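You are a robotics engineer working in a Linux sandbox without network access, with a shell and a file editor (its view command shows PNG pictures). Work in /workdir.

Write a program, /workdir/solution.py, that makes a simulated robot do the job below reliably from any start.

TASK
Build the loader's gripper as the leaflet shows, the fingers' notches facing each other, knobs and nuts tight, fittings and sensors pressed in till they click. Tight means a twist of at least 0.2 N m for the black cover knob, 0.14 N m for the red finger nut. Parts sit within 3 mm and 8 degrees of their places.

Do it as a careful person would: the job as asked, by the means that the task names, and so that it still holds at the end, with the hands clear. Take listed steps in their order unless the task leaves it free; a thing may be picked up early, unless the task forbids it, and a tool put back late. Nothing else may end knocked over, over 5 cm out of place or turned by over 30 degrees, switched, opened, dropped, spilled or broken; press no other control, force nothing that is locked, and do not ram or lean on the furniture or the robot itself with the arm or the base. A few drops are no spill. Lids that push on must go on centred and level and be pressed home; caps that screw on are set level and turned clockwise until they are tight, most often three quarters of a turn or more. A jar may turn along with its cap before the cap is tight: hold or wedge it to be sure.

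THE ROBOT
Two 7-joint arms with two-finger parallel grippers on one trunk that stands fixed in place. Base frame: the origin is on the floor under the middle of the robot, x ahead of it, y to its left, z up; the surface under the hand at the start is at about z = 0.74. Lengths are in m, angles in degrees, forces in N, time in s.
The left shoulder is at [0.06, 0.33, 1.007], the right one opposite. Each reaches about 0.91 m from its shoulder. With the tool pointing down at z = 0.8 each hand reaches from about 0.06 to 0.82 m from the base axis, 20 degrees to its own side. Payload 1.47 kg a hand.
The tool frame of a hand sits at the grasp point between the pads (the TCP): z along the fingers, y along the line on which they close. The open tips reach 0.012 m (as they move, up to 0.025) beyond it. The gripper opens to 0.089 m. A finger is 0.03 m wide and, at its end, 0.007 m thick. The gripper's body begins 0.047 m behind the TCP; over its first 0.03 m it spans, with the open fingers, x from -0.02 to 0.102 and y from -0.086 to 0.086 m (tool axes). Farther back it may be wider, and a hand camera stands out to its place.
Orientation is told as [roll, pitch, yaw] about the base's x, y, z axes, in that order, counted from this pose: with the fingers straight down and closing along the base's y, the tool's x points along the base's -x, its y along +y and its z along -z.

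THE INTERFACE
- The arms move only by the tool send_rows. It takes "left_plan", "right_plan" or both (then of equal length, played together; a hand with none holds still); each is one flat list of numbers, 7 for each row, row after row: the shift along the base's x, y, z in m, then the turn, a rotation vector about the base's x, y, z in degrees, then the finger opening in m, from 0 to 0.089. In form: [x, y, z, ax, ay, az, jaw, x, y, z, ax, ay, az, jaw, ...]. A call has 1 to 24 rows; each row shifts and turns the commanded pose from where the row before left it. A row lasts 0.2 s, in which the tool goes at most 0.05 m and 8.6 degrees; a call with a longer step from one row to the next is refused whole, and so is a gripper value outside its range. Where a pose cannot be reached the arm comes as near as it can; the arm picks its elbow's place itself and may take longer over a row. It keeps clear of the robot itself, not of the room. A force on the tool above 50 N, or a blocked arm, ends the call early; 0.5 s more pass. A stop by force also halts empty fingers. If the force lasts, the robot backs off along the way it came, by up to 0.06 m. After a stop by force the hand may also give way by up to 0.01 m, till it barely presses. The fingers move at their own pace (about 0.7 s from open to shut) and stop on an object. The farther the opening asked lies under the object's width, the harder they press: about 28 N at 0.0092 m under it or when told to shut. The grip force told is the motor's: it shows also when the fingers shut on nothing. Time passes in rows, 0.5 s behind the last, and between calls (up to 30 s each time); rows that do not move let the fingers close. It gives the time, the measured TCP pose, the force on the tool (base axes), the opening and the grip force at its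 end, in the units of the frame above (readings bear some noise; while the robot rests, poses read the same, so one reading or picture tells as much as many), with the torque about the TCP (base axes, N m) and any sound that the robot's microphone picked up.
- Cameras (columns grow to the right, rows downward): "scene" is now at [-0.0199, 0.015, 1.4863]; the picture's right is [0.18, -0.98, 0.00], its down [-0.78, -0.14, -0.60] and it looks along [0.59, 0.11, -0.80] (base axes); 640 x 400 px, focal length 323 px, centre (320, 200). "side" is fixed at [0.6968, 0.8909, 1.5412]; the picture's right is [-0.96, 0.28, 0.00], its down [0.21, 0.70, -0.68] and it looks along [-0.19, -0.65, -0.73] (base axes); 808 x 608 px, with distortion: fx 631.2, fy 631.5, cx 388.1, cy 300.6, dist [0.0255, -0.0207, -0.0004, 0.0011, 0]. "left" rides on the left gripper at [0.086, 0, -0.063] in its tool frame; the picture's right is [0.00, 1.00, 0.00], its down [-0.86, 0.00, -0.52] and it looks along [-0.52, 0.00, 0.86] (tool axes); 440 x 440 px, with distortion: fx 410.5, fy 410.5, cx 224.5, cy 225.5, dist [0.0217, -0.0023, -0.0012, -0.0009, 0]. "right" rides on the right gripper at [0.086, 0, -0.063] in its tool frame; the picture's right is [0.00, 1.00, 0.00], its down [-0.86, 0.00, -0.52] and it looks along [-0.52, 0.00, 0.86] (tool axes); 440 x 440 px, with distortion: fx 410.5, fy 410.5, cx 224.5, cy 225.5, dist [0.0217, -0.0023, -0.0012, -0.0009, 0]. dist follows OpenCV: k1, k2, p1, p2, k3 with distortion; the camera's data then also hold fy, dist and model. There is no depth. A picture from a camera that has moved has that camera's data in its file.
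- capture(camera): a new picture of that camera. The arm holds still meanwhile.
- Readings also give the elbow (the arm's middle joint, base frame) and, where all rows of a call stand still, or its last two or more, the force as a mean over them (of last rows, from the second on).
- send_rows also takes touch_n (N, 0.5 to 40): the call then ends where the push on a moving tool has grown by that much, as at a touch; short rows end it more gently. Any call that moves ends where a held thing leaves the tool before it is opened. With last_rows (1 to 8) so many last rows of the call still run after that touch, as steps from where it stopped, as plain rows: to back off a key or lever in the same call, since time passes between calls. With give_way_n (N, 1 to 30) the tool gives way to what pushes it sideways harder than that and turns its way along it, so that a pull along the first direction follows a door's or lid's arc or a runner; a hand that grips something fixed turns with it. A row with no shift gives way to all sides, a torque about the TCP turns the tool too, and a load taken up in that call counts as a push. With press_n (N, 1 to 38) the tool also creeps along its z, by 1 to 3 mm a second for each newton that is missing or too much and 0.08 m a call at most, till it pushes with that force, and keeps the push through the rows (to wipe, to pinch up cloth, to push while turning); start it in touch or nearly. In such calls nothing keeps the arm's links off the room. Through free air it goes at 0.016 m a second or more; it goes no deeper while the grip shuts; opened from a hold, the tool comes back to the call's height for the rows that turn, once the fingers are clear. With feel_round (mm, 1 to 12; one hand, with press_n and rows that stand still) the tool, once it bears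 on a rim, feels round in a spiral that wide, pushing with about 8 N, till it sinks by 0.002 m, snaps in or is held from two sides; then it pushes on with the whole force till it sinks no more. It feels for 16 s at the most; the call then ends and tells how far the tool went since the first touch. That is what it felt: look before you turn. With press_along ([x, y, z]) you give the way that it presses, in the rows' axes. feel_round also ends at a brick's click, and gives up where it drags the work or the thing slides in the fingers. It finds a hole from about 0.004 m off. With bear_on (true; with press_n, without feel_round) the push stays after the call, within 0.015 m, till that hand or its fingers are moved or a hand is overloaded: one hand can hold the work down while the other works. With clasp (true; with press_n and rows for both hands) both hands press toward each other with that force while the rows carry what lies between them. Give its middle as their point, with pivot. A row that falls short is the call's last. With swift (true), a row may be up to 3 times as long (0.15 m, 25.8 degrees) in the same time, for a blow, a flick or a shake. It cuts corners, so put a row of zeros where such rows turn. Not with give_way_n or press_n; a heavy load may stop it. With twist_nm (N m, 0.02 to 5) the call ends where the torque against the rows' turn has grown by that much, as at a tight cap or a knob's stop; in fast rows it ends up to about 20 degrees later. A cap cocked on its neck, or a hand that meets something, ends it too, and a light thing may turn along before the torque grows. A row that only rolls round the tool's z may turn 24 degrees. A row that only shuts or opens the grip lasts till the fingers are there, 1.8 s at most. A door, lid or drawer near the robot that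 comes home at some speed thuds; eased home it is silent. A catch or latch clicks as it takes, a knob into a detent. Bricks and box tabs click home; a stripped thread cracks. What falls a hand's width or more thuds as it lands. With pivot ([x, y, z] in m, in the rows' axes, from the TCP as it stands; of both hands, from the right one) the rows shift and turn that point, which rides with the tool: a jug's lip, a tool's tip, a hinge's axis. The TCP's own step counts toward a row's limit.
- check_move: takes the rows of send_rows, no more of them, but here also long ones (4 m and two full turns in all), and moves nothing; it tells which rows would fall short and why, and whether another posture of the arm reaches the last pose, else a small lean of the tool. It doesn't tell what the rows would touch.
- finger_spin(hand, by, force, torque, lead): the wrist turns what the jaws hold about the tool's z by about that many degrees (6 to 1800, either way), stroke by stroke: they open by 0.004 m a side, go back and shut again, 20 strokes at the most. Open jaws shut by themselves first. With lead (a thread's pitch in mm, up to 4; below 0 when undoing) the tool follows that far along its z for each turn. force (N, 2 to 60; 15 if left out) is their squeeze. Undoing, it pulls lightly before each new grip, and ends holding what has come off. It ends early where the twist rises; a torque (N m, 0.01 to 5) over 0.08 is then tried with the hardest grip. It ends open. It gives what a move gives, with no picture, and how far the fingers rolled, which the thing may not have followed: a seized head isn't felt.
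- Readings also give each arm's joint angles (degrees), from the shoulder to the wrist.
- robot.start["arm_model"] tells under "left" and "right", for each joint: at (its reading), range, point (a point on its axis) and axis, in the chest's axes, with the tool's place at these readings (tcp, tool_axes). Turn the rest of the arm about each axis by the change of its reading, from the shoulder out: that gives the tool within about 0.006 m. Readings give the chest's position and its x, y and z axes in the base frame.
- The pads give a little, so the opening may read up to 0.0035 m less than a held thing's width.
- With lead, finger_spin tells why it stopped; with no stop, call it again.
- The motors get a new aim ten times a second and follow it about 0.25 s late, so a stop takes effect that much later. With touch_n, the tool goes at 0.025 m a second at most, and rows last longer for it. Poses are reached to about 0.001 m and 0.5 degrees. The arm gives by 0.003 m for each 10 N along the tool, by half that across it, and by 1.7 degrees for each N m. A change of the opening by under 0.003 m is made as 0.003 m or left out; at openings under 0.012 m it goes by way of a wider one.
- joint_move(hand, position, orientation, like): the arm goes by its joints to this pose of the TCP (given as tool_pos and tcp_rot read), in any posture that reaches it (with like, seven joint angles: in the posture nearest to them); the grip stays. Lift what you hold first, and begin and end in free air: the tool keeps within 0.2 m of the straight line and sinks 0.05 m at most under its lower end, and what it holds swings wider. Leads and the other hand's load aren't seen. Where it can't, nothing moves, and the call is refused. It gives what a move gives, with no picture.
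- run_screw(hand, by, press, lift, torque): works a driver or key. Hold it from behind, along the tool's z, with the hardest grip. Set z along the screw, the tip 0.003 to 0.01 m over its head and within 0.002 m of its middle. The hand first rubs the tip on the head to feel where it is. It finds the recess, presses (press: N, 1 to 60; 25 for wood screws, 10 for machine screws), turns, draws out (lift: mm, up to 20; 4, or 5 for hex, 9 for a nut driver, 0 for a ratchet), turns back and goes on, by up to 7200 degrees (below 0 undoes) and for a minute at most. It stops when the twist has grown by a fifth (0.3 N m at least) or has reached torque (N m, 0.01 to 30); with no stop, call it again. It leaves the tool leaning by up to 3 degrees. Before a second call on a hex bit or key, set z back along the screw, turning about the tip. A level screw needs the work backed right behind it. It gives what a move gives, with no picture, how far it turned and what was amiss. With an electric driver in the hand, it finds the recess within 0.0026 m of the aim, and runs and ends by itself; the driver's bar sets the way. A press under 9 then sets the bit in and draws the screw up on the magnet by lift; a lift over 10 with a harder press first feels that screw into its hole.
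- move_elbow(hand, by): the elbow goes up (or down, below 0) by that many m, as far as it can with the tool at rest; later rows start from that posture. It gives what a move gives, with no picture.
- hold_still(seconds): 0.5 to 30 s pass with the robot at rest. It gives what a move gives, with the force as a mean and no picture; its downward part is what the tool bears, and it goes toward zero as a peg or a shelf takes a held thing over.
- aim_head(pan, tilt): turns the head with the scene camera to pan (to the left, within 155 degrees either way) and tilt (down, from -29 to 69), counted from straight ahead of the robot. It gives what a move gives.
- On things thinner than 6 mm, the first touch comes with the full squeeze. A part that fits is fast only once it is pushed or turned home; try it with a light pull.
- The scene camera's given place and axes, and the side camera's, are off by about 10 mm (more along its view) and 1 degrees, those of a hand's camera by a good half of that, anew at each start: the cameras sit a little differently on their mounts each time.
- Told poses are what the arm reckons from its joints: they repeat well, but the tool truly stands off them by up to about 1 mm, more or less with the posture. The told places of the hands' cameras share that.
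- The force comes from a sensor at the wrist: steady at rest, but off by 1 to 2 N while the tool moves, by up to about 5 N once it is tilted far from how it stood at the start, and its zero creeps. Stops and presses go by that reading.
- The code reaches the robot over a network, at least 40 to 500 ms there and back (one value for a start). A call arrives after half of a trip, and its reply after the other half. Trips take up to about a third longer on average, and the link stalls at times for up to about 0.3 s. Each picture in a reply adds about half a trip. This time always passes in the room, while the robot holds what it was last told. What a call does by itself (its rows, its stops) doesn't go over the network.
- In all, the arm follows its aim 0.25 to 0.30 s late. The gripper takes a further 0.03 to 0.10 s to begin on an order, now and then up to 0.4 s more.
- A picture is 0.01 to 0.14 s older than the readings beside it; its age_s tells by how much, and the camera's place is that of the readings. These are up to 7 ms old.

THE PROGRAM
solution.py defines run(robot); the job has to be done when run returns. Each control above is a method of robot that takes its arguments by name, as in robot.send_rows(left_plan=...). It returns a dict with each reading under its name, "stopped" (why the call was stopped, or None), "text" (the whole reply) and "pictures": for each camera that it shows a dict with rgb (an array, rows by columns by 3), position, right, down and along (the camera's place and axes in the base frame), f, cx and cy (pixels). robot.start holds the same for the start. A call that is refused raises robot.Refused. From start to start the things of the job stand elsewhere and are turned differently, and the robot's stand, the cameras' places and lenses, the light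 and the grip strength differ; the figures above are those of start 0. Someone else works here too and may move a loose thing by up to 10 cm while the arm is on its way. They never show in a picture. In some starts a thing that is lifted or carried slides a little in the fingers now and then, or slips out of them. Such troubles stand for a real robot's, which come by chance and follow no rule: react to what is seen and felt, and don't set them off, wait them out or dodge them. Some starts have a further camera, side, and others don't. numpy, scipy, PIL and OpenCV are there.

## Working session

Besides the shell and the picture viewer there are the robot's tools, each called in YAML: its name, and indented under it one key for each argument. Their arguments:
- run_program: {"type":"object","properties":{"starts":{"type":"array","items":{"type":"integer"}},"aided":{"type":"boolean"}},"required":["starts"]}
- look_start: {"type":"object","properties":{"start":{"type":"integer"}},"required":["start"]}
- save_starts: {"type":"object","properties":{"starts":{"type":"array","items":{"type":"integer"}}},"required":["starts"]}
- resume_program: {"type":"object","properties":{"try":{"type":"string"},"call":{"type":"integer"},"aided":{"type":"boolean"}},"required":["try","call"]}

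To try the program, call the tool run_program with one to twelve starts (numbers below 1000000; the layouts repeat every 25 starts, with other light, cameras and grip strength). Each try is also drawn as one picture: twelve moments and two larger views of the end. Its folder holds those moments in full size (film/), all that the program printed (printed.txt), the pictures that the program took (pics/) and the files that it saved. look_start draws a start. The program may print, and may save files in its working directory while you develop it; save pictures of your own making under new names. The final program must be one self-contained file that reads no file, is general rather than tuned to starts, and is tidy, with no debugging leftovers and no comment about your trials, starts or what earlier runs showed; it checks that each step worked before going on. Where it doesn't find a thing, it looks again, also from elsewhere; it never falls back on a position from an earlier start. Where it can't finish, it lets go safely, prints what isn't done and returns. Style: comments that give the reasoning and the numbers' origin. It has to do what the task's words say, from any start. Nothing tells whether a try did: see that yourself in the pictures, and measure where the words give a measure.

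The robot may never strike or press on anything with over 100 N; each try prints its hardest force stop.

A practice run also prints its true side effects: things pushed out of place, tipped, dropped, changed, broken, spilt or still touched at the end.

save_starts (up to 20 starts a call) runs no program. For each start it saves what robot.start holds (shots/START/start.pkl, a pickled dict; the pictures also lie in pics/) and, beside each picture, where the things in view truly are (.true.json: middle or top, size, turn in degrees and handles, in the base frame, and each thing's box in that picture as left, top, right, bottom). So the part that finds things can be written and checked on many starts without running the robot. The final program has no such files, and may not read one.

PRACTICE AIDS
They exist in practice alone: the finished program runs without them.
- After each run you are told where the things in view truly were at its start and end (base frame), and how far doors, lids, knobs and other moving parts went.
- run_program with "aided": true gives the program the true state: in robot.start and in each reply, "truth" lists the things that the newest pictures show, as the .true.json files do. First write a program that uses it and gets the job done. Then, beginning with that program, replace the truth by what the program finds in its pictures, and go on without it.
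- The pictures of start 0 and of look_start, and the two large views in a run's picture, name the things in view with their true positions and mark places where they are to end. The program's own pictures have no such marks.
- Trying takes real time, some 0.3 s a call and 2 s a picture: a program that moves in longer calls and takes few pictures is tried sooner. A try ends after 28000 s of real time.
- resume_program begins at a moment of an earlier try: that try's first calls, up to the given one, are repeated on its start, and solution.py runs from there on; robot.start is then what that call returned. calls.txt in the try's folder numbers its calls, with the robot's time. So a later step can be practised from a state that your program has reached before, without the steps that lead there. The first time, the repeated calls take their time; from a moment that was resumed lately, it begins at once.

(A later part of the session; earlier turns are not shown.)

```bash
cd /workdir && cat src/05_dev.py src/10_base.py src/20_shape.py src/25_parts.py
```

```text
import numpy as np, pickle, time, os  #DEV
_LOG = []  #DEV
def log(*a):  #DEV
    if not _LOG: _LOG.append(open('log.txt', 'a') if not os.path.exists('/workdir/src') or os.getcwd() != '/workdir' else __import__('sys').stdout)  #DEV
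    with np.printoptions(precision=4, suppress=True, linewidth=250): _LOG[0].write(' '.join(f'{v:.4g}' if isinstance(v, float) else str(v) for v in a) + '\n'); _LOG[0].flush()  #DEV
def log_reply(arm, n, options):  #DEV
    r = arm.reply; known = ('left_', 'right_', 'chest', 'head', 't:', 'left joints', 'right joints')  #DEV
    extra = [l[:110] for l in r['text'].split('\n') if not l.startswith(known)]  #DEV
    log(f"    #{getattr(arm.robot, '_n', 0)} t={r['t']} {arm.hand[0]} {n} {options if len(options) else ''}", (arm.tool[:3, 3] * 1000).round(1), r[arm.hand + '_tcp_rot'], 'e', ((arm.tool - arm.aim)[:3, 3] * 1000).round(1), 'F', arm.force, 'Mz', arm.moment[2], 'w', arm.width, arm.joints.round().astype(int), *extra)  #DEV
def log_view(arm, view):  #DEV
    view.number = getattr(arm.robot, '_n', 0); log(f"    #{view.number} pic {arm.hand}")  #DEV
    with open('views.pkl', 'ab') as f: pickle.dump(dict(n=view.number, hand=arm.hand, tool=arm.tool, width=arm.width, mount=arm.mount, told=view.told), f)  #DEV
def log_fit(view, kind, T):  #DEV
    with open('fits.pkl', 'ab') as f: pickle.dump((view.number, kind.name, T), f)  #DEV
DEV = dict(state=None, stop=None, skip=())  #DEV
def dev_save(job, step):  #DEV
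    call = DEV.get('offset', 0) + getattr(job.robot, '_n', 1) - 1; log(f"STEP {job.steps.index(step)} {step.name} at #{getattr(job.robot, '_n', 0)} call {call} real {time.time() - _T0:.0f}")  #DEV
    sc = job.scene; st = dict(call=call, arms=[dict(offset=a.offset, mount=a.mount, aim=a.aim, jaw=a.jaw, tool=a.tool, joints=a.joints, kin=vars(a.kinematics)) for a in job.arms], relief=np.round(sc.relief * 1000).astype(np.int16),  #DEV
        things=[(t.kind.name, t.pose, t.merit, t.fixed, [s.thing for s in job.steps].index(t) if t in [s.thing for s in job.steps] else -1) for t in sc.things])  #DEV
    open(f"state{job.steps.index(step)}.z", 'wb').write(__import__('zlib').compress(pickle.dumps(st)))  #DEV
    if DEV['stop'] == job.steps.index(step): raise Trouble('dev stop')  #DEV
def dev_restore(job):  #DEV
    if not DEV['state']: return False  #DEV
    st = pickle.loads(__import__('zlib').decompress(DEV['state'])); kinds = {k.name: k for k in globals().values() if isinstance(k, Kind)}  #DEV
    DEV['offset'] = st.get('call', 303)  #DEV
    for a, d in zip(job.arms, st['arms']): a.mount, a.aim, a.jaw = d['mount'], d['aim'], d['jaw']; vars(a.kinematics).update(d['kin']); a.offset = d.get('offset', a.offset)  #DEV
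    sc = job.scene = Scene(st['things'][0][1]); sc.relief = st['relief'] / 1000  #DEV
    for name, T, merit, fixed, i in st['things'][1:]:  #DEV
        t = Thing(kinds[name], T, merit); t.fixed = fixed; sc.things.append(t)  #DEV
        if i >= 0: job.steps[i].thing = t; job.steps[i].alike = inverse(job.steps[i].place(sc)) @ T if not job.steps[i].parent and t.kind is not RACK else np.eye(4)  #DEV
    return True  #DEV
_T0 = time.time()  #DEV
import functools
import itertools

import cv2
import numpy as np
from scipy import ndimage, optimize
from scipy.spatial.transform import Rotation

MM = 0.001
UP = np.array([0.0, 0.0, 1.0])
DOWN_TOOL = np.diag([-1.0, 1.0, -1.0])  # tool axes at roll = pitch = yaw = 0
HANDS = ("left", "right")


class Trouble(Exception):
    """A step did not work out; the caller looks again and retries."""


# --------------------------------------------------------------------------
# Poses: 4 x 4 matrices, metres; angles in degrees
# --------------------------------------------------------------------------

def turn(vector):
    return Rotation.from_rotvec(vector, degrees=True).as_matrix()


def turn_vector(matrix):
    return Rotation.from_matrix(matrix).as_rotvec(degrees=True)


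def pose(position=(0, 0, 0), axes=None):
    T = np.eye(4)
    T[:3, 3] = position
    if axes is not None:
        T[:3, :3] = axes
    return T


def flat_pose(x, y, z, yaw=0.0):
    return pose((x, y, z), turn((0, 0, yaw)))


def inverse(T):
    return pose(-T[:3, :3].T @ T[:3, 3], T[:3, :3].T)


def apply(T, points):
    return np.asarray(points, float) @ T[:3, :3].T + T[:3, 3]


def shifted(T, shift):
    return pose(T[:3, 3] + shift, T[:3, :3])


def raised(poses, height):
    higher = np.array(poses)
    higher[..., 2, 3] += height
    return higher


def nudged(T, six):
    """T shifted (mm) and turned (degrees) along its own axes."""
    return T @ pose(np.asarray(six[:3]) * MM, turn(six[3:]))


def yaw_of(T):
    return np.degrees(np.arctan2(T[1, 0], T[0, 0]))


def wrap(angle, period=360.0):
    return (angle + period / 2) % period - period / 2


def unit(v):
    return v / np.linalg.norm(v, axis=-1, keepdims=True)


def apart(A, B):
    """Distance and angle between two poses."""
    return (np.linalg.norm(A[:3, 3] - B[:3, 3]),
            np.linalg.norm(turn_vector(A[:3, :3] @ B[:3, :3].T)))


def tool_axes(yaw, pitch=0.0, roll=0.0):
    """Pitch above 0 raises the camera's side of the hand."""
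    return Rotation.from_euler("xyz", (roll, pitch, yaw), degrees=True).as_matrix() @ DOWN_TOOL


def tilt_of(tools):
    """How far tool poses lean from pointing straight down."""
    return np.degrees(np.arccos(np.clip(-tools[..., 2, 2], -1, 1)))


# --------------------------------------------------------------------------
# Shapes: stacks of prisms and cylinders, given in mm
# --------------------------------------------------------------------------

COLOURS = ("none", "any", "mat", "grey", "light", "dark", "red", "orange", "brass", "blue", "wood")


def rect(x0, x1, y0, y1):
    return np.array([[x0, y0], [x1, y0], [x1, y1], [x0, y1]], float)


def square(side):
    return rect(-side / 2, side / 2, -side / 2, side / 2)


def polar(radii, angles):
    a = np.radians(angles)
    return np.c_[radii * np.cos(a), radii * np.sin(a)]


def in_polygon(corners, x, y):
    inside = np.zeros(x.shape, bool)
    for (ax, ay), (bx, by) in zip(corners, np.roll(corners, -1, 0)):
        if ay != by:
            inside ^= ((ay > y) != (by > y)) & (x < ax + (y - ay) * (bx - ax) / (by - ay))
    return inside


class Solid:
    """A prism (corners) or a cylinder (centre and radius) along z; without a colour, a hole."""

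    def __init__(self, outline, radius, z0, z1, colour):
        self.outline, self.radius, self.colour = outline, radius, colour
        low, high = (outline.min(0), outline.max(0)) if radius is None else (outline - radius, outline + radius)
        self.low, self.high = np.r_[low, z0], np.r_[high, z1]

    def contains(self, points):
        x, y, z = np.moveaxis(points, -1, 0)
        (x0, y0, z0), (x1, y1, z1) = self.low, self.high
        hit = (z > z0) & (z < z1) & (x > x0) & (x < x1) & (y > y0) & (y < y1)
        if self.radius is None:
            hit[hit] = in_polygon(self.outline, x[hit], y[hit])
        else:
            hit[hit] = np.hypot(x[hit] - self.outline[0], y[hit] - self.outline[1]) < self.radius
        return hit


class Shape:
    """A solid, and points along those of its edges that show in a picture.

    `show` names the edges to use: t(op), b(ottom) and s(ides).
    """

    def __init__(self, step=1.5):
        self.step = step
        self.colour = "light"
        self.solids = []
        self.points = np.zeros((0, 3))
        self.tangents = np.zeros((0, 3))
        self.limbs = []

    def paint(self, colour):
        """Sets the colour of the solids that follow."""
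        self.colour = colour
        return self

    def count(self, length):
        return max(1, int(round(length / self.step)))

    def add_edge(self, points, tangents):
        self.points = np.r_[self.points, points * MM]
        self.tangents = np.r_[self.tangents, np.broadcast_to(tangents, points.shape)]

    def line(self, a, b):
        a, b = np.array(a, float), np.array(b, float)
        n = self.count(np.linalg.norm(b - a))
        self.add_edge(a + np.outer((np.arange(n) + 0.5) / n, b - a), unit(b - a))
        return self

    def ring(self, radius, z, at=(0, 0)):
        n = max(12, self.count(2 * np.pi * radius))
        spokes = polar(1.0, np.arange(n) * 360 / n)
        self.add_edge(np.c_[at + radius * spokes, np.full(n, z)],
                      np.c_[-spokes[:, 1], spokes[:, 0], np.zeros(n)])
        return self

    def prism(self, corners, z0, z1, show="t", hole=False):
        self.solids.append(Solid(corners * MM, None, z0 * MM, z1 * MM, None if hole else self.colour))
        for a, b in zip(corners, np.roll(corners, -1, 0)):
            for key, z in (("t", z1), ("b", z0)):
                if key in show:
                    self.line((*a, z), (*b, z))
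            if "s" in show:
                self.line((*a, z0), (*a, z1))
        return self

    def cylinder(self, radius, z0, z1, show="t", hole=False, at=(0, 0)):
        centre = np.array(at, float) * MM
        self.solids.append(Solid(centre, radius * MM, z0 * MM, z1 * MM, None if hole else self.colour))
        for key, z in (("t", z1), ("b", z0)):
            if key in show:
                self.ring(radius, z, at)
        if "s" in show:
            n = self.count(z1 - z0)
            self.limbs.append((centre, radius * MM, (z0 + (z1 - z0) * (np.arange(n) + 0.5) / n) * MM))
        return self

    def edges(self, eye):
        """Edge points and tangents; the outline of a cylinder depends on the eye."""
        points, tangents = [self.points], [self.tangents]
        for centre, radius, heights in self.limbs:
            to_eye = eye[:2] - centre
            bearing = np.degrees(np.arctan2(to_eye[1], to_eye[0]))
            half = np.degrees(np.arccos(min(1.0, radius / np.linalg.norm(to_eye))))
            for xy in centre + polar(radius, [bearing - half, bearing + half]):
                points.append(np.c_[np.tile(xy, (len(heights), 1)), heights])
                tangents.append(np.tile(UP, (len(heights), 1)))
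        return np.concatenate(points), np.concatenate(tangents)

    def contains(self, points):
        inside = np.zeros(points.shape[:-1], bool)
        for solid in self.solids:
            inside = inside | solid.contains(points) if solid.colour else inside & ~solid.contains(points)
        return inside

    def bounds(self):
        solids = [solid for solid in self.solids if solid.colour]
        return np.array([np.min([s.low for s in solids], 0), np.max([s.high for s in solids], 0)])

    def skin(self, step):
        """Points of a grid that lie just under the surface, and their colours."""
        faces = np.array([(s.low + 0.1 * MM, s.high - 0.1 * MM) for s in self.solids if s.colour]).reshape(-1, 3)
        spans = [np.union1d(np.arange(at.min(), at.max(), step), at) for at in faces.T]
        grid = np.stack(np.meshgrid(*spans, indexing="ij"), -1)
        inside = self.contains(grid)
        points = grid[inside & ~ndimage.binary_erosion(inside)]
        colours = np.zeros(len(points), int)
        for solid in self.solids:
            if solid.colour:
                colours[solid.contains(points)] = COLOURS.index(solid.colour)
        return points, colours


class Stack:
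    """Shapes at fixed poses, which are fitted as one."""

    def __init__(self, members):
        self.members = members

    def edges(self, eye):
        edges = [(T, *shape.edges(apply(inverse(T), eye))) for shape, T in self.members]
        return (np.concatenate([apply(T, points) for T, points, _ in edges]),
                np.concatenate([tangents @ T[:3, :3].T for T, _, tangents in edges]))

    def contains(self, points):
        return np.any([shape.contains(apply(inverse(T), points)) for shape, T in self.members], 0)


# --------------------------------------------------------------------------
# The kit. Sizes (mm) were measured in close-ups of the hand cameras; as edges
# are bevelled, they are the sizes at which the edges show.
# --------------------------------------------------------------------------

def toothed(count, root, tip, root_half, tip_half):
    """Outline of a gear or star; a tooth's half-widths are shares of the pitch."""
    angles = np.add.outer(np.arange(count), [-root_half, -tip_half, tip_half, root_half]) * 360 / count
    return polar(np.tile([root, tip, tip, root], count), angles.ravel())


def spins(step):
    return [pose(axes=turn((0, 0, angle))) for angle in np.arange(0, 360, step)]


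def with_flips(turns, thickness):
    """Adds the same turns for a flat part lying on its other face."""
    return turns + [T @ pose((0, 0, thickness * MM), turn((180, 0, 0))) for T in turns]


class Rest:
    """A way to lie on a level surface: how the part is tipped, and after what yaw it looks the same."""

    def __init__(self, tip=(0, 0, 0), period=360, lift=0.0):
        self.axes, self.period, self.lift = turn(tip), period, lift * MM


class Grip:
    """Where the pads go: the middle of the gripped faces, the bearings of the closing line
    in the part's xy plane, the width, and how far the tips reach past the middle, at best and at least."""

    def __init__(self, middle, bearings, width, depth, least):
        self.middle, self.width = np.array(middle) * MM, width * MM
        self.lines = np.c_[polar(1.0, np.array(bearings, float)), np.zeros(len(bearings))]
        self.depth, self.least = depth * MM, least * MM


class Kind:
    """`alike` lists the poses, relative to a place, that all count as sitting in that place."""

    def __init__(self, name, shape, rests, grips=(), alike=(np.eye(4),)):
        self.name, self.shape, self.rests, self.grips, self.alike = name, shape, rests, grips, alike
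        low, high = shape.bounds()
        self.middle, self.radius = (low + high) / 2, np.linalg.norm(high - low) / 2
        self.grain = float(np.clip(self.radius / 55, 0.7 * MM, 2 * MM))
        self.skin, self.colours = shape.skin(self.grain)

    def lying(self, rest, x, y, level, yaw):
        """The pose of the part at rest on that level, its middle over (x, y)."""
        middle = rest.axes @ self.middle
        foot = (self.skin @ rest.axes[2]).min() - 0.1 * MM
        return flat_pose(x, y, level + rest.lift, yaw) @ pose((-middle[0], -middle[1], -foot), rest.axes)


def body_shape():
    """Origin on the table under the pin; the manifold lies toward -x."""
    shape = Shape(2.5).paint("grey").prism(rect(-71.6, 41.6, -134.6, 134.6), 0, 7.6)
    for x, y in itertools.product((-62, 32), (-125, 125)):
        shape.cylinder(5.1, 7, 9.7, at=(x, y))
    shape.prism(rect(-66.85, -29, -99.9, 99.9), 7, 30, "").prism(rect(-29.8, 29.8, -114.7, 114.7), 7, 47.7)
    shape.line((-66.85, -99.9, 30), (-66.85, 99.9, 30))
    shape.prism(rect(-23.66, 23.66, -70.14, 70.14), 36.2, 47.71, "tb", hole=True)
    shape.step = 1.0
    for side in (-1, 1):
        shape.line((-66.85, side * 99.9, 30), (-30, side * 99.9, 30))
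        shape.cylinder(5.07, 18, 30.01, hole=True, at=(-50, side * 26))
        shape.cylinder(6.3, 18, 30.01, hole=True, at=(-50, side * 80))
        shape.cylinder(3.92, 47, 62, "s", at=(0, side * 98)).cylinder(2.96, 62, 63.2, at=(0, side * 98))
    return shape.cylinder(4.05, 36, 57, "s").cylinder(3.03, 57, 58.2)


def rack_shape():
    """Origin under the post; the toothed bar runs toward -x."""
    corners = np.array([(13.6, -22.67), (13.6, 22.67), (-87.7, 22.67), (-87.7, 12.35), (-13.6, 12.35), (-13.6, -22.67)])
    shape = Shape(1.2).prism(corners, 0, 11.3, "")
    for i, z in itertools.product((0, 1, 2, 4, 5), (0, 11.3)):  # the toothed side gives no straight edge
        shape.line((*corners[i], z), (*corners[(i + 1) % 6], z))
    shape.prism(rect(-10.66, 10.66, -11.1, 11.1), 11, 19.5).prism(square(13.52), 19, 44.5, "ts")
    return shape.cylinder(2.97, 44, 54, "s").cylinder(2.0, 54, 55)


def cover_shape():
    shape = Shape(2.0).prism(rect(-112.8, 112.8, -29.1, 29.1), 0, 6).cylinder(9, -1, 6.01, hole=True)
    for side in (-1, 1):
        shape.prism(rect(side * 37.6, side * 68.3, -11.75, 11.75), -1, 6.01, hole=True)
        shape.cylinder(4.4, -1, 6.01, hole=True, at=(side * 98, 0))
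    return shape


def plug_shape(colour, radius):
    """The 12 mm plug of a sensor or fitting, with its chamfered end at the origin."""
    return Shape(0.8).paint(colour).cylinder(radius - 0.9, 0, 1.3, "b").cylinder(radius, 1.2, 12.3, "s")


ON_SIDE, UPSIDE_DOWN = (0, 90, 0), (180, 0, 0)
ALL_ROUND = range(0, 180, 15)
FINGER_OUTLINE = np.array([(13.7, 19.76), (-38.6, 19.76), (-38.6, 19), (-19.75, 0),
                           (-38.6, -19), (-38.6, -19.76), (13.7, -19.76)])

BODY = Kind("body", body_shape(), [Rest()])
HOLDER = Kind("wooden holder", Shape(2.5).paint("wood").prism(rect(-95, 95, -19, 19), 0, 18), [Rest(period=180)])
TRESTLE = Kind("trestle", Shape().paint("wood").prism(rect(-80, -30, -28, 28), 0, 14).prism(rect(30, 80, -28, 28), 0, 14), [])
PINION = Kind(
    "pinion",
    Shape(0.8).paint("brass").prism(toothed(14, 9, 11.6, 0.36, 0.13), 0, 11.2, "")
    .cylinder(8.44, 11, 27.7, "ts").cylinder(4.4, -1, 27.71, hole=True),
    [Rest(period=0)], [Grip((0, 0, 21), ALL_ROUND, 17, 7, 0)], spins(15))
RACK = Kind("rack", rack_shape(), [Rest()], [Grip((0, 0, 34), (0, 90), 14, 11, 2)])
COVER = Kind(
    "cover", cover_shape(), [Rest(period=180, lift=14), Rest(period=180)],  # on its trestle, or flat
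    [Grip((0, 0, 3), (90,), 58.5, 5, 0)], with_flips(spins(180), 6))
KNOB = Kind(
    "knob",
    Shape(0.8).paint("dark").cylinder(10, 0, 5, "").prism(toothed(8, 12.1, 15, 0.38, 0.125), 4.5, 15.6)
    .cylinder(4.22, -1, 15.61, hole=True),
    [Rest(period=45)], [Grip((0, 0, 10), np.arange(22.5, 180, 45), 28.5, 5.5, -1)], spins(15))
RISER = Kind(
    "riser", Shape(0.8).paint("blue").prism(square(25.8), 0, 11.9, "tbs").prism(square(15.45), -1, 11.91, hole=True),
    [Rest(period=90)], [Grip((0, 0, 6), (0, 90), 26, 4, -2.5)], with_flips(spins(90), 11.9))
FINGER = Kind(
    "notched finger", Shape(1.0).prism(FINGER_OUTLINE, 0, 14, "tb").prism(square(15.07), -1, 14.01, hole=True),
    [Rest()], [Grip((-6, 0, 7), (90,), 40, 4.5, -2)], with_flips(spins(360), 14))
NUT = Kind(
    "nut",
    Shape(0.8).paint("red").cylinder(9.2, 0, 4.5, "").cylinder(11.75, 4, 15.8, "ts").cylinder(3.6, -1, 15.81, hole=True),
    [Rest(period=0)], [Grip((0, 0, 10), ALL_ROUND, 24, 5.5, -1)], spins(15))
SENSOR = Kind(
    "sensor",
    plug_shape("grey", 5.97).cylinder(5.53, 35, 42.3, "ts").paint("orange").cylinder(8.49, 12.15, 36, "tbs"),
    [Rest(ON_SIDE)], [Grip((0, 0, 28), (90,), 17, 7, 3)], spins(10))
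FITTING = Kind(
    "fitting",
    plug_shape("brass", 4.72).prism(polar(9.4, np.arange(30, 360, 60)), 12.2, 24.75, "tbs")
    .paint("blue").cylinder(6.8, 24.7, 30.85, "ts"),
    [Rest(ON_SIDE)], [Grip((0, 0, 22), (90,), 18.8, 6.5, 3)], spins(10))
LOOSE_KINDS = (PINION, RACK, COVER, KNOB, RISER, FINGER, NUT, SENSOR, FITTING)
```

```bash
cd /workdir && cat src/30_view.py src/40_see.py
```

```text
# --------------------------------------------------------------------------
# Pictures, and fitting the edges of a shape to them
# --------------------------------------------------------------------------

FAINT = 7.0  # in tone per pixel: grain gives slopes of about 2, a faint edge 6, a plain one over 20
CAMERA = pose((0.086, 0, -0.063), turn((0, -31.1, 0)) @ turn((0, 0, 90)))  # as told, in the tool frame


class View:
    """A picture of a hand's camera, taken with the fingers at `width`."""

    def __init__(self, picture, mount, width):
        u, _, vt = np.linalg.svd(np.array([picture["right"], picture["down"], picture["along"]], float).T)
        self.told = pose(picture["position"], u @ vt)
        self.tool, self.width = self.told @ inverse(CAMERA), width
        self.focal = np.array([picture["f"], picture.get("fy", picture["f"])])
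        self.centre = np.array([picture["cx"], picture["cy"]])
        self.dist = np.array(picture.get("dist", np.zeros(5)), float)
        self.rgb = np.ascontiguousarray(picture["rgb"])
        # The square root evens out contrast between dark and bright parts.
        self.tone = cv2.GaussianBlur(np.sqrt(self.rgb.astype(np.float32) * 255), (0, 0), 0.6)
        self.remount(mount)

    def remount(self, mount):
        """`mount` corrects the camera's told pose."""
        self.pose = self.told @ mount
        fingers = np.zeros(self.rgb.shape[:2], np.uint8)
        for box in finger_boxes(self.width):
            pixels = self.project(apply(self.tool, box_corners(box)))
            cv2.fillConvexPoly(fingers, cv2.convexHull(np.round(pixels).astype(np.int32)), 1)
        self.blocked = grown(fingers, 2)  # the pixels behind the hand's own fingers

    @property
    def eye(self):
        return self.pose[:3, 3]

    def masks(self):
        return colour_masks(self.rgb)

    def contrast(self):
        """For each of eight directions, how plainly (up to 1) an edge that faces that way shows."""
        dy, dx = np.gradient(self.tone, axis=(0, 1))
        slopes = np.array([((dx * c + dy * s) ** 2).sum(2) for c, s in polar(1.0, np.arange(8) * 22.5)], np.float32)
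        plain = (slopes - np.roll(slopes, 4, 0)) / (slopes + np.roll(slopes, 4, 0) + FAINT ** 2) * ~self.blocked
        return np.array([cv2.GaussianBlur(layer, (0, 0), 1.0) for layer in plain])

    def project(self, points, camera=None):
        local = apply(inverse(self.pose if camera is None else camera), points)
        xy = np.clip(local[..., :2] / np.maximum(local[..., 2:], 0.01), -1.5, 1.5)
        x, y = xy[..., 0], xy[..., 1]
        k1, k2, p1, p2, k3 = self.dist
        r2 = x * x + y * y
        gain = 1 + r2 * (k1 + r2 * (k2 + r2 * k3))
        bent = np.stack([x * gain + 2 * p1 * x * y + p2 * (r2 + 2 * x * x),
                         y * gain + 2 * p2 * x * y + p1 * (r2 + 2 * y * y)], -1)
        return bent * self.focal + self.centre

    def on_level(self, pixels, z):
        """Where the rays through these pixels meet the level z."""
        K = np.array([[self.focal[0], 0, self.centre[0]], [0, self.focal[1], self.centre[1]], [0, 0, 1]])
        xy = cv2.undistortPoints(np.asarray(pixels, float).reshape(-1, 1, 2), K, self.dist).reshape(-1, 2)
        rays = np.c_[xy, np.ones(len(xy))] @ self.pose[:3, :3].T
        return self.eye + rays * ((z - self.eye[2]) / np.minimum(rays[:, 2:], -0.01))

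    def shows(self, pixels, border=3):
        height, width = self.blocked.shape
        u, v = np.moveaxis(np.round(pixels).astype(int), -1, 0)
        inside = (u >= border) & (u < width - border) & (v >= border) & (v < height - border)
        return inside & ~self.blocked[np.clip(v, 0, height - 1), np.clip(u, 0, width - 1)]

    def sample(self, image, pixels):
        pixels = pixels.astype(np.float32)
        return cv2.remap(image, pixels[..., 0], pixels[..., 1], cv2.INTER_LINEAR, borderMode=cv2.BORDER_REPLICATE)


RAY_STEPS = np.r_[np.arange(0.7, 8, 0.8), np.arange(8, 70, 2.5)] * MM


def visible_edges(view, shape, T, others=()):
    """Edge points of the shape at pose T that the view shows, with their normals in the picture."""
    eye = apply(inverse(T), view.eye)
    points, tangents = shape.edges(eye)
    pixels = view.project(apply(T, points))
    along = view.project(apply(T, points + tangents * MM)) - pixels
    seen = view.shows(pixels) & (np.linalg.norm(along, axis=1) > 0.25)
    rays = points[seen, None] + unit(eye - points[seen])[:, None] * RAY_STEPS[:, None]
    hidden = shape.contains(rays).any(1)
    for other, other_pose in others:
        hidden |= other.contains(apply(inverse(other_pose) @ T, rays)).any(1)
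    seen[seen] = ~hidden
    return seen, points[seen], pixels[seen], unit(along[seen][:, ::-1] * (1, -1))


def find_edges(view, pixels, normals, reach):
    """For each point, the offset along its normal to the likeliest edge, and a weight of 0 to 1."""
    if not len(pixels):
        return np.zeros(0), np.zeros(0)
    offsets = np.arange(-np.ceil(reach) - 1.5, np.ceil(reach) + 2, 0.5)
    lines = pixels[:, None] + normals[:, None] * offsets[:, None]
    sideways = normals[:, None, ::-1] * (1, -1)
    profile = sum(view.sample(view.tone, lines + k * sideways) for k in (-1, 0, 1)) / 3
    slope = np.linalg.norm(profile[:, 2:] - profile[:, :-2], axis=2)
    offsets = offsets[1:-1]
    before, middle, after = slope[:, :-2], slope[:, 1:-1], slope[:, 2:]
    strength = middle ** 2 / (middle ** 2 + FAINT ** 2)
    merit = (middle >= before) * (middle > after) * strength * middle ** 0.3
    merit *= np.exp(-0.5 * (offsets[1:-1] / (0.7 * reach)) ** 2)
    rows, best = np.arange(len(pixels)), merit.argmax(1)
    a, b, c = before[rows, best], middle[rows, best], after[rows, best]
    found = offsets[1:-1][best] + 0.25 * np.clip((a - c) / np.minimum(a - 2 * b + c, -1e-6), -1, 1)
    clear = view.shows(pixels + normals * found[:, None])
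    return found, strength[rows, best] * (merit[rows, best] > 0) * clear


def tip_reach(width):
    """How far the fingertips stand beyond the TCP: they swing on links 55 mm long."""
    return (np.sqrt(55.0 ** 2 - (width / MM / 2 - 9) ** 2) - 29.8) * MM


def finger_boxes(width):
    """(low, high) corners, in the tool frame, of the boxes that make up the two fingers."""
    tip, pad = tip_reach(width) / MM, width / MM / 2
    boxes = [((-15.5, pad, tip - 42), (15.5, pad + 7, tip)),
             ((-10, pad + 7, tip - 42), (10, pad + 14, tip - 10)),
             ((-14, pad + 2, tip - 56), (14, pad + 21, tip - 37))]
    return [np.array(box) * (1, side, 1) * MM for box in boxes for side in (-1, 1)]


def box_corners(box):
    return np.array(list(itertools.product(*box.T)))


def edge_slopes(view, points, normals, frame):
    """Pixels that each edge point moves along its normal, per mm and degree that `frame` moves."""
    pixels = view.project(points)
    moved = [view.project(apply(nudged(frame, 0.01 * step) @ inverse(frame), points)) for step in np.eye(6)]
    return ((np.array(moved) - pixels) * normals).sum(2).T / 0.01


def robust_step(slopes, offsets, weights, reach, so_far, slack):
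    """One least-squares step that discounts stray edges and stays within about `slack` of the guess."""
    free = slack > 0
    slopes = slopes * free
    prior = np.diag(1 / np.where(free, slack, 1.0) ** 2)
    step = np.zeros(len(slack))
    # Neighbouring points err alike, so all together count as 40 that are good to a pixel.
    weights = weights * min(1.0, 40 / max(weights.sum(), 1.0))
    for _ in range(6):
        w = weights / (1 + ((offsets - slopes @ step) / (0.35 * reach)) ** 2)
        step = np.linalg.solve(slopes.T @ (slopes * w[:, None]) + prior, slopes.T @ (w * offsets) - prior @ so_far)
    return step


def support_of(view, shape, T, others=()):
    """The share of the shape's visible edges that the picture bears out, and their number."""
    _, _, pixels, normals = visible_edges(view, shape, T, others)
    offsets, weights = find_edges(view, pixels, normals, 2.0)
    return (weights * np.exp(-0.5 * (offsets / 1.2) ** 2)).sum() / max(len(pixels), 1), len(pixels)


def fit(view, shape, T, frame, slack, reach, others=()):
    """Moves a shape from pose T onto its edges in the view.

    `slack` tells how far it may be off, in mm along and degrees about the axes
    of `frame`; `reach` is how far (m) edges are first searched for.
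    """
    six, local = np.zeros(6), inverse(frame) @ T
    first = reach * view.focal[0] / np.linalg.norm(frame[:3, 3] - view.eye)
    for reach in np.r_[np.geomspace(max(first, 2.0), 2.0, 5), 1.5, 1.5]:
        _, points, pixels, normals = visible_edges(view, shape, T, others)
        slopes = edge_slopes(view, apply(T, points), normals, nudged(frame, six))
        six += robust_step(slopes, *find_edges(view, pixels, normals, reach), reach, six, np.array(slack, float))
        T = nudged(frame, six) @ local
    return T


def slides(view, shape, T, reach, others=(), count=3):
    """The few shifts across the line of sight, up to `reach`, that lay most of a shape's edges on edges."""
    _, points, pixels, normals = visible_edges(view, shape, T, others)
    if not len(points):
        return []
    pixel = (apply(T, points.mean(0)) - view.eye) @ view.pose[:3, 2] / view.focal[0]
    n = int(np.ceil(reach / pixel))
    layers = np.pad(view.contrast, ((0, 0), (n, n), (n, n)))
    facing = np.round(np.degrees(np.arctan2(normals[:, 1], normals[:, 0])) / 22.5).astype(int) % 8
    score = sum(layers[k, v:v + 2 * n + 1, u:u + 2 * n + 1] for k, (u, v) in zip(facing, np.round(pixels).astype(int)))
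    peaks = np.argwhere(score == ndimage.maximum_filter(score, 5))
    peaks = peaks[np.argsort(-score[tuple(peaks.T)])[:count]]
    return (peaks[:, ::-1] - n) * pixel @ view.pose[:3, :2].T


def best_fit(view, shape, T, frame, slack, reach, starts, others=()):
    """Fits from several first guesses (nudges of `frame`); gives the best support and its pose."""
    fits = []
    for six in starts:
        moved = nudged(frame, six)
        found = fit(view, shape, moved @ inverse(frame) @ T, moved, slack, reach, others)
        fits.append((support_of(view, shape, found, others)[0], found))
    best = max(support for support, _ in fits)
    return next(entry for entry in fits if entry[0] > best - 0.02)  # among equals, the earlier guess


# --------------------------------------------------------------------------
# Finding things by colour and outline
# --------------------------------------------------------------------------

def colour_masks(rgb):
    """Sorts pixels by colour. Logarithms, taken relative to the green mat, cancel the
    brightness and colour cast of the camera."""
    red, green, blue = np.moveaxis(np.log(cv2.GaussianBlur(rgb.astype(np.float32), (0, 0), 0.7) + 6), -1, 0)
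    u, v = red - green, blue - green
    mat = (u + v < -0.2) & (np.abs(u - v) < 0.4) & (green > 3.6)
    if mat.sum() < 500:
        raise Trouble("the mat is out of sight")
    for _ in range(2):
        u0, v0 = np.median(u[mat]), np.median(v[mat])
        mat = np.hypot(u - u0, v - v0) < 0.13
    shade = green - np.median(green[mat])
    u, v = u - u0 - 0.23, v - v0 - 0.17  # grey lies this far from the mat's green
    depth, hue = np.hypot(u, v), np.degrees(np.arctan2(v, u))
    grey = (depth < 0.17) & ~mat
    return {
        "mat": mat,
        "grey": grey | (depth < 0.3) & (hue > 45) & ~mat,  # the body's slate is a little blue
        "light": grey & (shade > 0),
        "dark": grey & (shade < -0.1) | (shade < -1.1) & (depth < 0.35),
        "red": (depth > 0.35) & (hue > -28) & (hue < 20),
        "orange": (depth > 0.4) & (hue > -67) & (hue <= -28),
        "brass": ((depth > 0.35) | (depth > 0.12) & (shade > 0.3)) & (hue > -105) & (hue <= -67),  # pale where it glares
        "blue": (depth > 0.35) & (hue > 105),
        "wood": (depth > 0.17) & (depth < 0.7) & (hue > -85) & (hue < -30),
    }


def disc(radius):
    size = 2 * int(round(radius)) + 1
    return cv2.getStructuringElement(cv2.MORPH_ELLIPSE, (size, size))


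def grown(mask, radius):
    return cv2.dilate(mask.astype(np.uint8), disc(radius)) > 0


def silhouette(view, kind, T, margin):
    """The pixels that a thing covers, and `margin` pixels around."""
    mask = np.zeros(view.blocked.shape, np.uint8)
    pixels = np.round(view.project(apply(T, kind.skin))).astype(int)
    inside = ((pixels >= 0) & (pixels < mask.shape[::-1])).all(1)
    mask[pixels[inside, 1], pixels[inside, 0]] = 1
    gap = kind.grain * view.focal[0] / np.linalg.norm(apply(T, kind.middle) - view.eye)
    return grown(mask, margin + 0.7 * gap)


class Finder:
    """Slides drawings of a kind, in each rest and yaw, over the patches of its colour."""

    MARGIN = 60  # pixels of unseen space around the picture, so that things on its border can match

    def __init__(self, view, kind, level, ignored):
        self.view, self.kind, self.level = view, kind, level
        masks = view.masks
        metres_per_pixel = (view.eye[2] - level) / view.focal[0]
        self.scale = min(1.0, metres_per_pixel / (1.5 * kind.grain))
        self.pixel = metres_per_pixel / self.scale
        seen = ~view.blocked & ~ignored
        self.own = [COLOURS[c] for c in np.unique(kind.colours)]
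        self.main = COLOURS[np.bincount(kind.colours).argmax()]
        self.inner = {name: self.shrunk(seen * (2.0 * masks[name] - 1)) for name in self.own}
        # Around a thing lies mat. Its own colour there speaks most against it.
        self.outer = self.shrunk(seen * (0.7 * ~masks["mat"] + 0.6 * masks[self.main] - 0.4)) + 0.4
        self.patches = self.shrunk(seen & masks[self.main]) > 0.5

    def shrunk(self, image):
        small = cv2.resize(image.astype(np.float32), None, fx=self.scale, fy=self.scale, interpolation=cv2.INTER_AREA)
        return np.pad(small, self.MARGIN)

    def to_small(self, pixels):
        return (pixels + 0.5) * self.scale - 0.5 + self.MARGIN

    def to_level(self, small, z):
        return self.view.on_level((np.array(small) - self.MARGIN + 0.5) / self.scale - 0.5, z)[0]

    def score_map(self, T, colours, window):
        """Scores (1 at best) for shifts of the drawing that keep its middle inside the window."""
        points = apply(T, self.kind.skin)
        order = np.argsort(points[:, 2])
        pixels = np.round(self.to_small(self.view.project(points[order]))).astype(int)
        blur = 2 if self.scale > 0.75 else 1  # colours bleed by a pixel or two
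        rim = int(np.ceil(3 * MM / self.pixel)) + blur
        corner = pixels.min(0) - rim
        drawing = np.zeros((pixels.max(0) + rim + 1 - corner)[::-1], np.uint8)
        drawing[pixels[:, 1] - corner[1], pixels[:, 0] - corner[0]] = colours[order]
        halo = grown(drawing, rim) & ~grown(drawing, blur)
        middle = self.to_small(self.view.project(apply(T, self.kind.middle))) - corner
        left, top = np.maximum(window[0] - middle, 0).astype(int)
        right, bottom = (window[1] - middle + drawing.shape[::-1] + 1).astype(int)
        if min(np.array(self.outer[top:bottom, left:right].shape) - drawing.shape) < 0:
            return np.zeros((1, 1)), middle

        def overlap(image, mask):
            return cv2.matchTemplate(image[top:bottom, left:right], mask.astype(np.float32), cv2.TM_CCORR)

        score = sum(overlap(self.inner[name], drawing == COLOURS.index(name)) for name in self.own)
        score = score / (drawing > COLOURS.index("any")).sum() - overlap(self.outer, halo) / halo.sum()
        return score, middle + (left, top)

    def best_in(self, window, rest):
        kind = self.kind
        spot = self.to_level(window.mean(0), self.level)
        # Bare metal mirrors the mat, except on faces that look up.
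        colours = kind.colours.copy()
        covered = kind.shape.contains(kind.skin + rest.axes[2] * kind.grain)
        colours[covered & (colours == COLOURS.index("light"))] = COLOURS.index("any")
        step = min(15.0, np.degrees(5.5 * MM / kind.radius))
        best = (-1.0, None)
        for yaw in np.linspace(0, rest.period, max(1, int(rest.period / step)), endpoint=False):
            T = kind.lying(rest, *spot[:2], self.level, yaw)
            scores, origin = self.score_map(T, colours, window)
            if scores.max() > best[0]:
                peak = origin + np.unravel_index(scores.argmax(), scores.shape)[::-1]
                found = self.to_level(peak, apply(T, kind.middle)[2])
                best = (float(scores.max()), kind.lying(rest, *found[:2], self.level, yaw))
        return best

    def candidates(self):
        """(score, rest, pose) for each patch of the right colour and size."""
        _, _, stats, _ = cv2.connectedComponentsWithStats(grown(self.patches, 1).astype(np.uint8))
        least = 0.35 * (self.kind.radius / self.pixel) ** 2
        for x, y, width, height, area in stats[1:]:
            if area > least and max(width, height) > 0.5 * self.kind.radius / self.pixel:
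                for rest in self.kind.rests:
                    score, T = self.best_in(np.array([(x, y), (x + width, y + height)]), rest)
                    if T is not None:
                        yield score, rest, T
```

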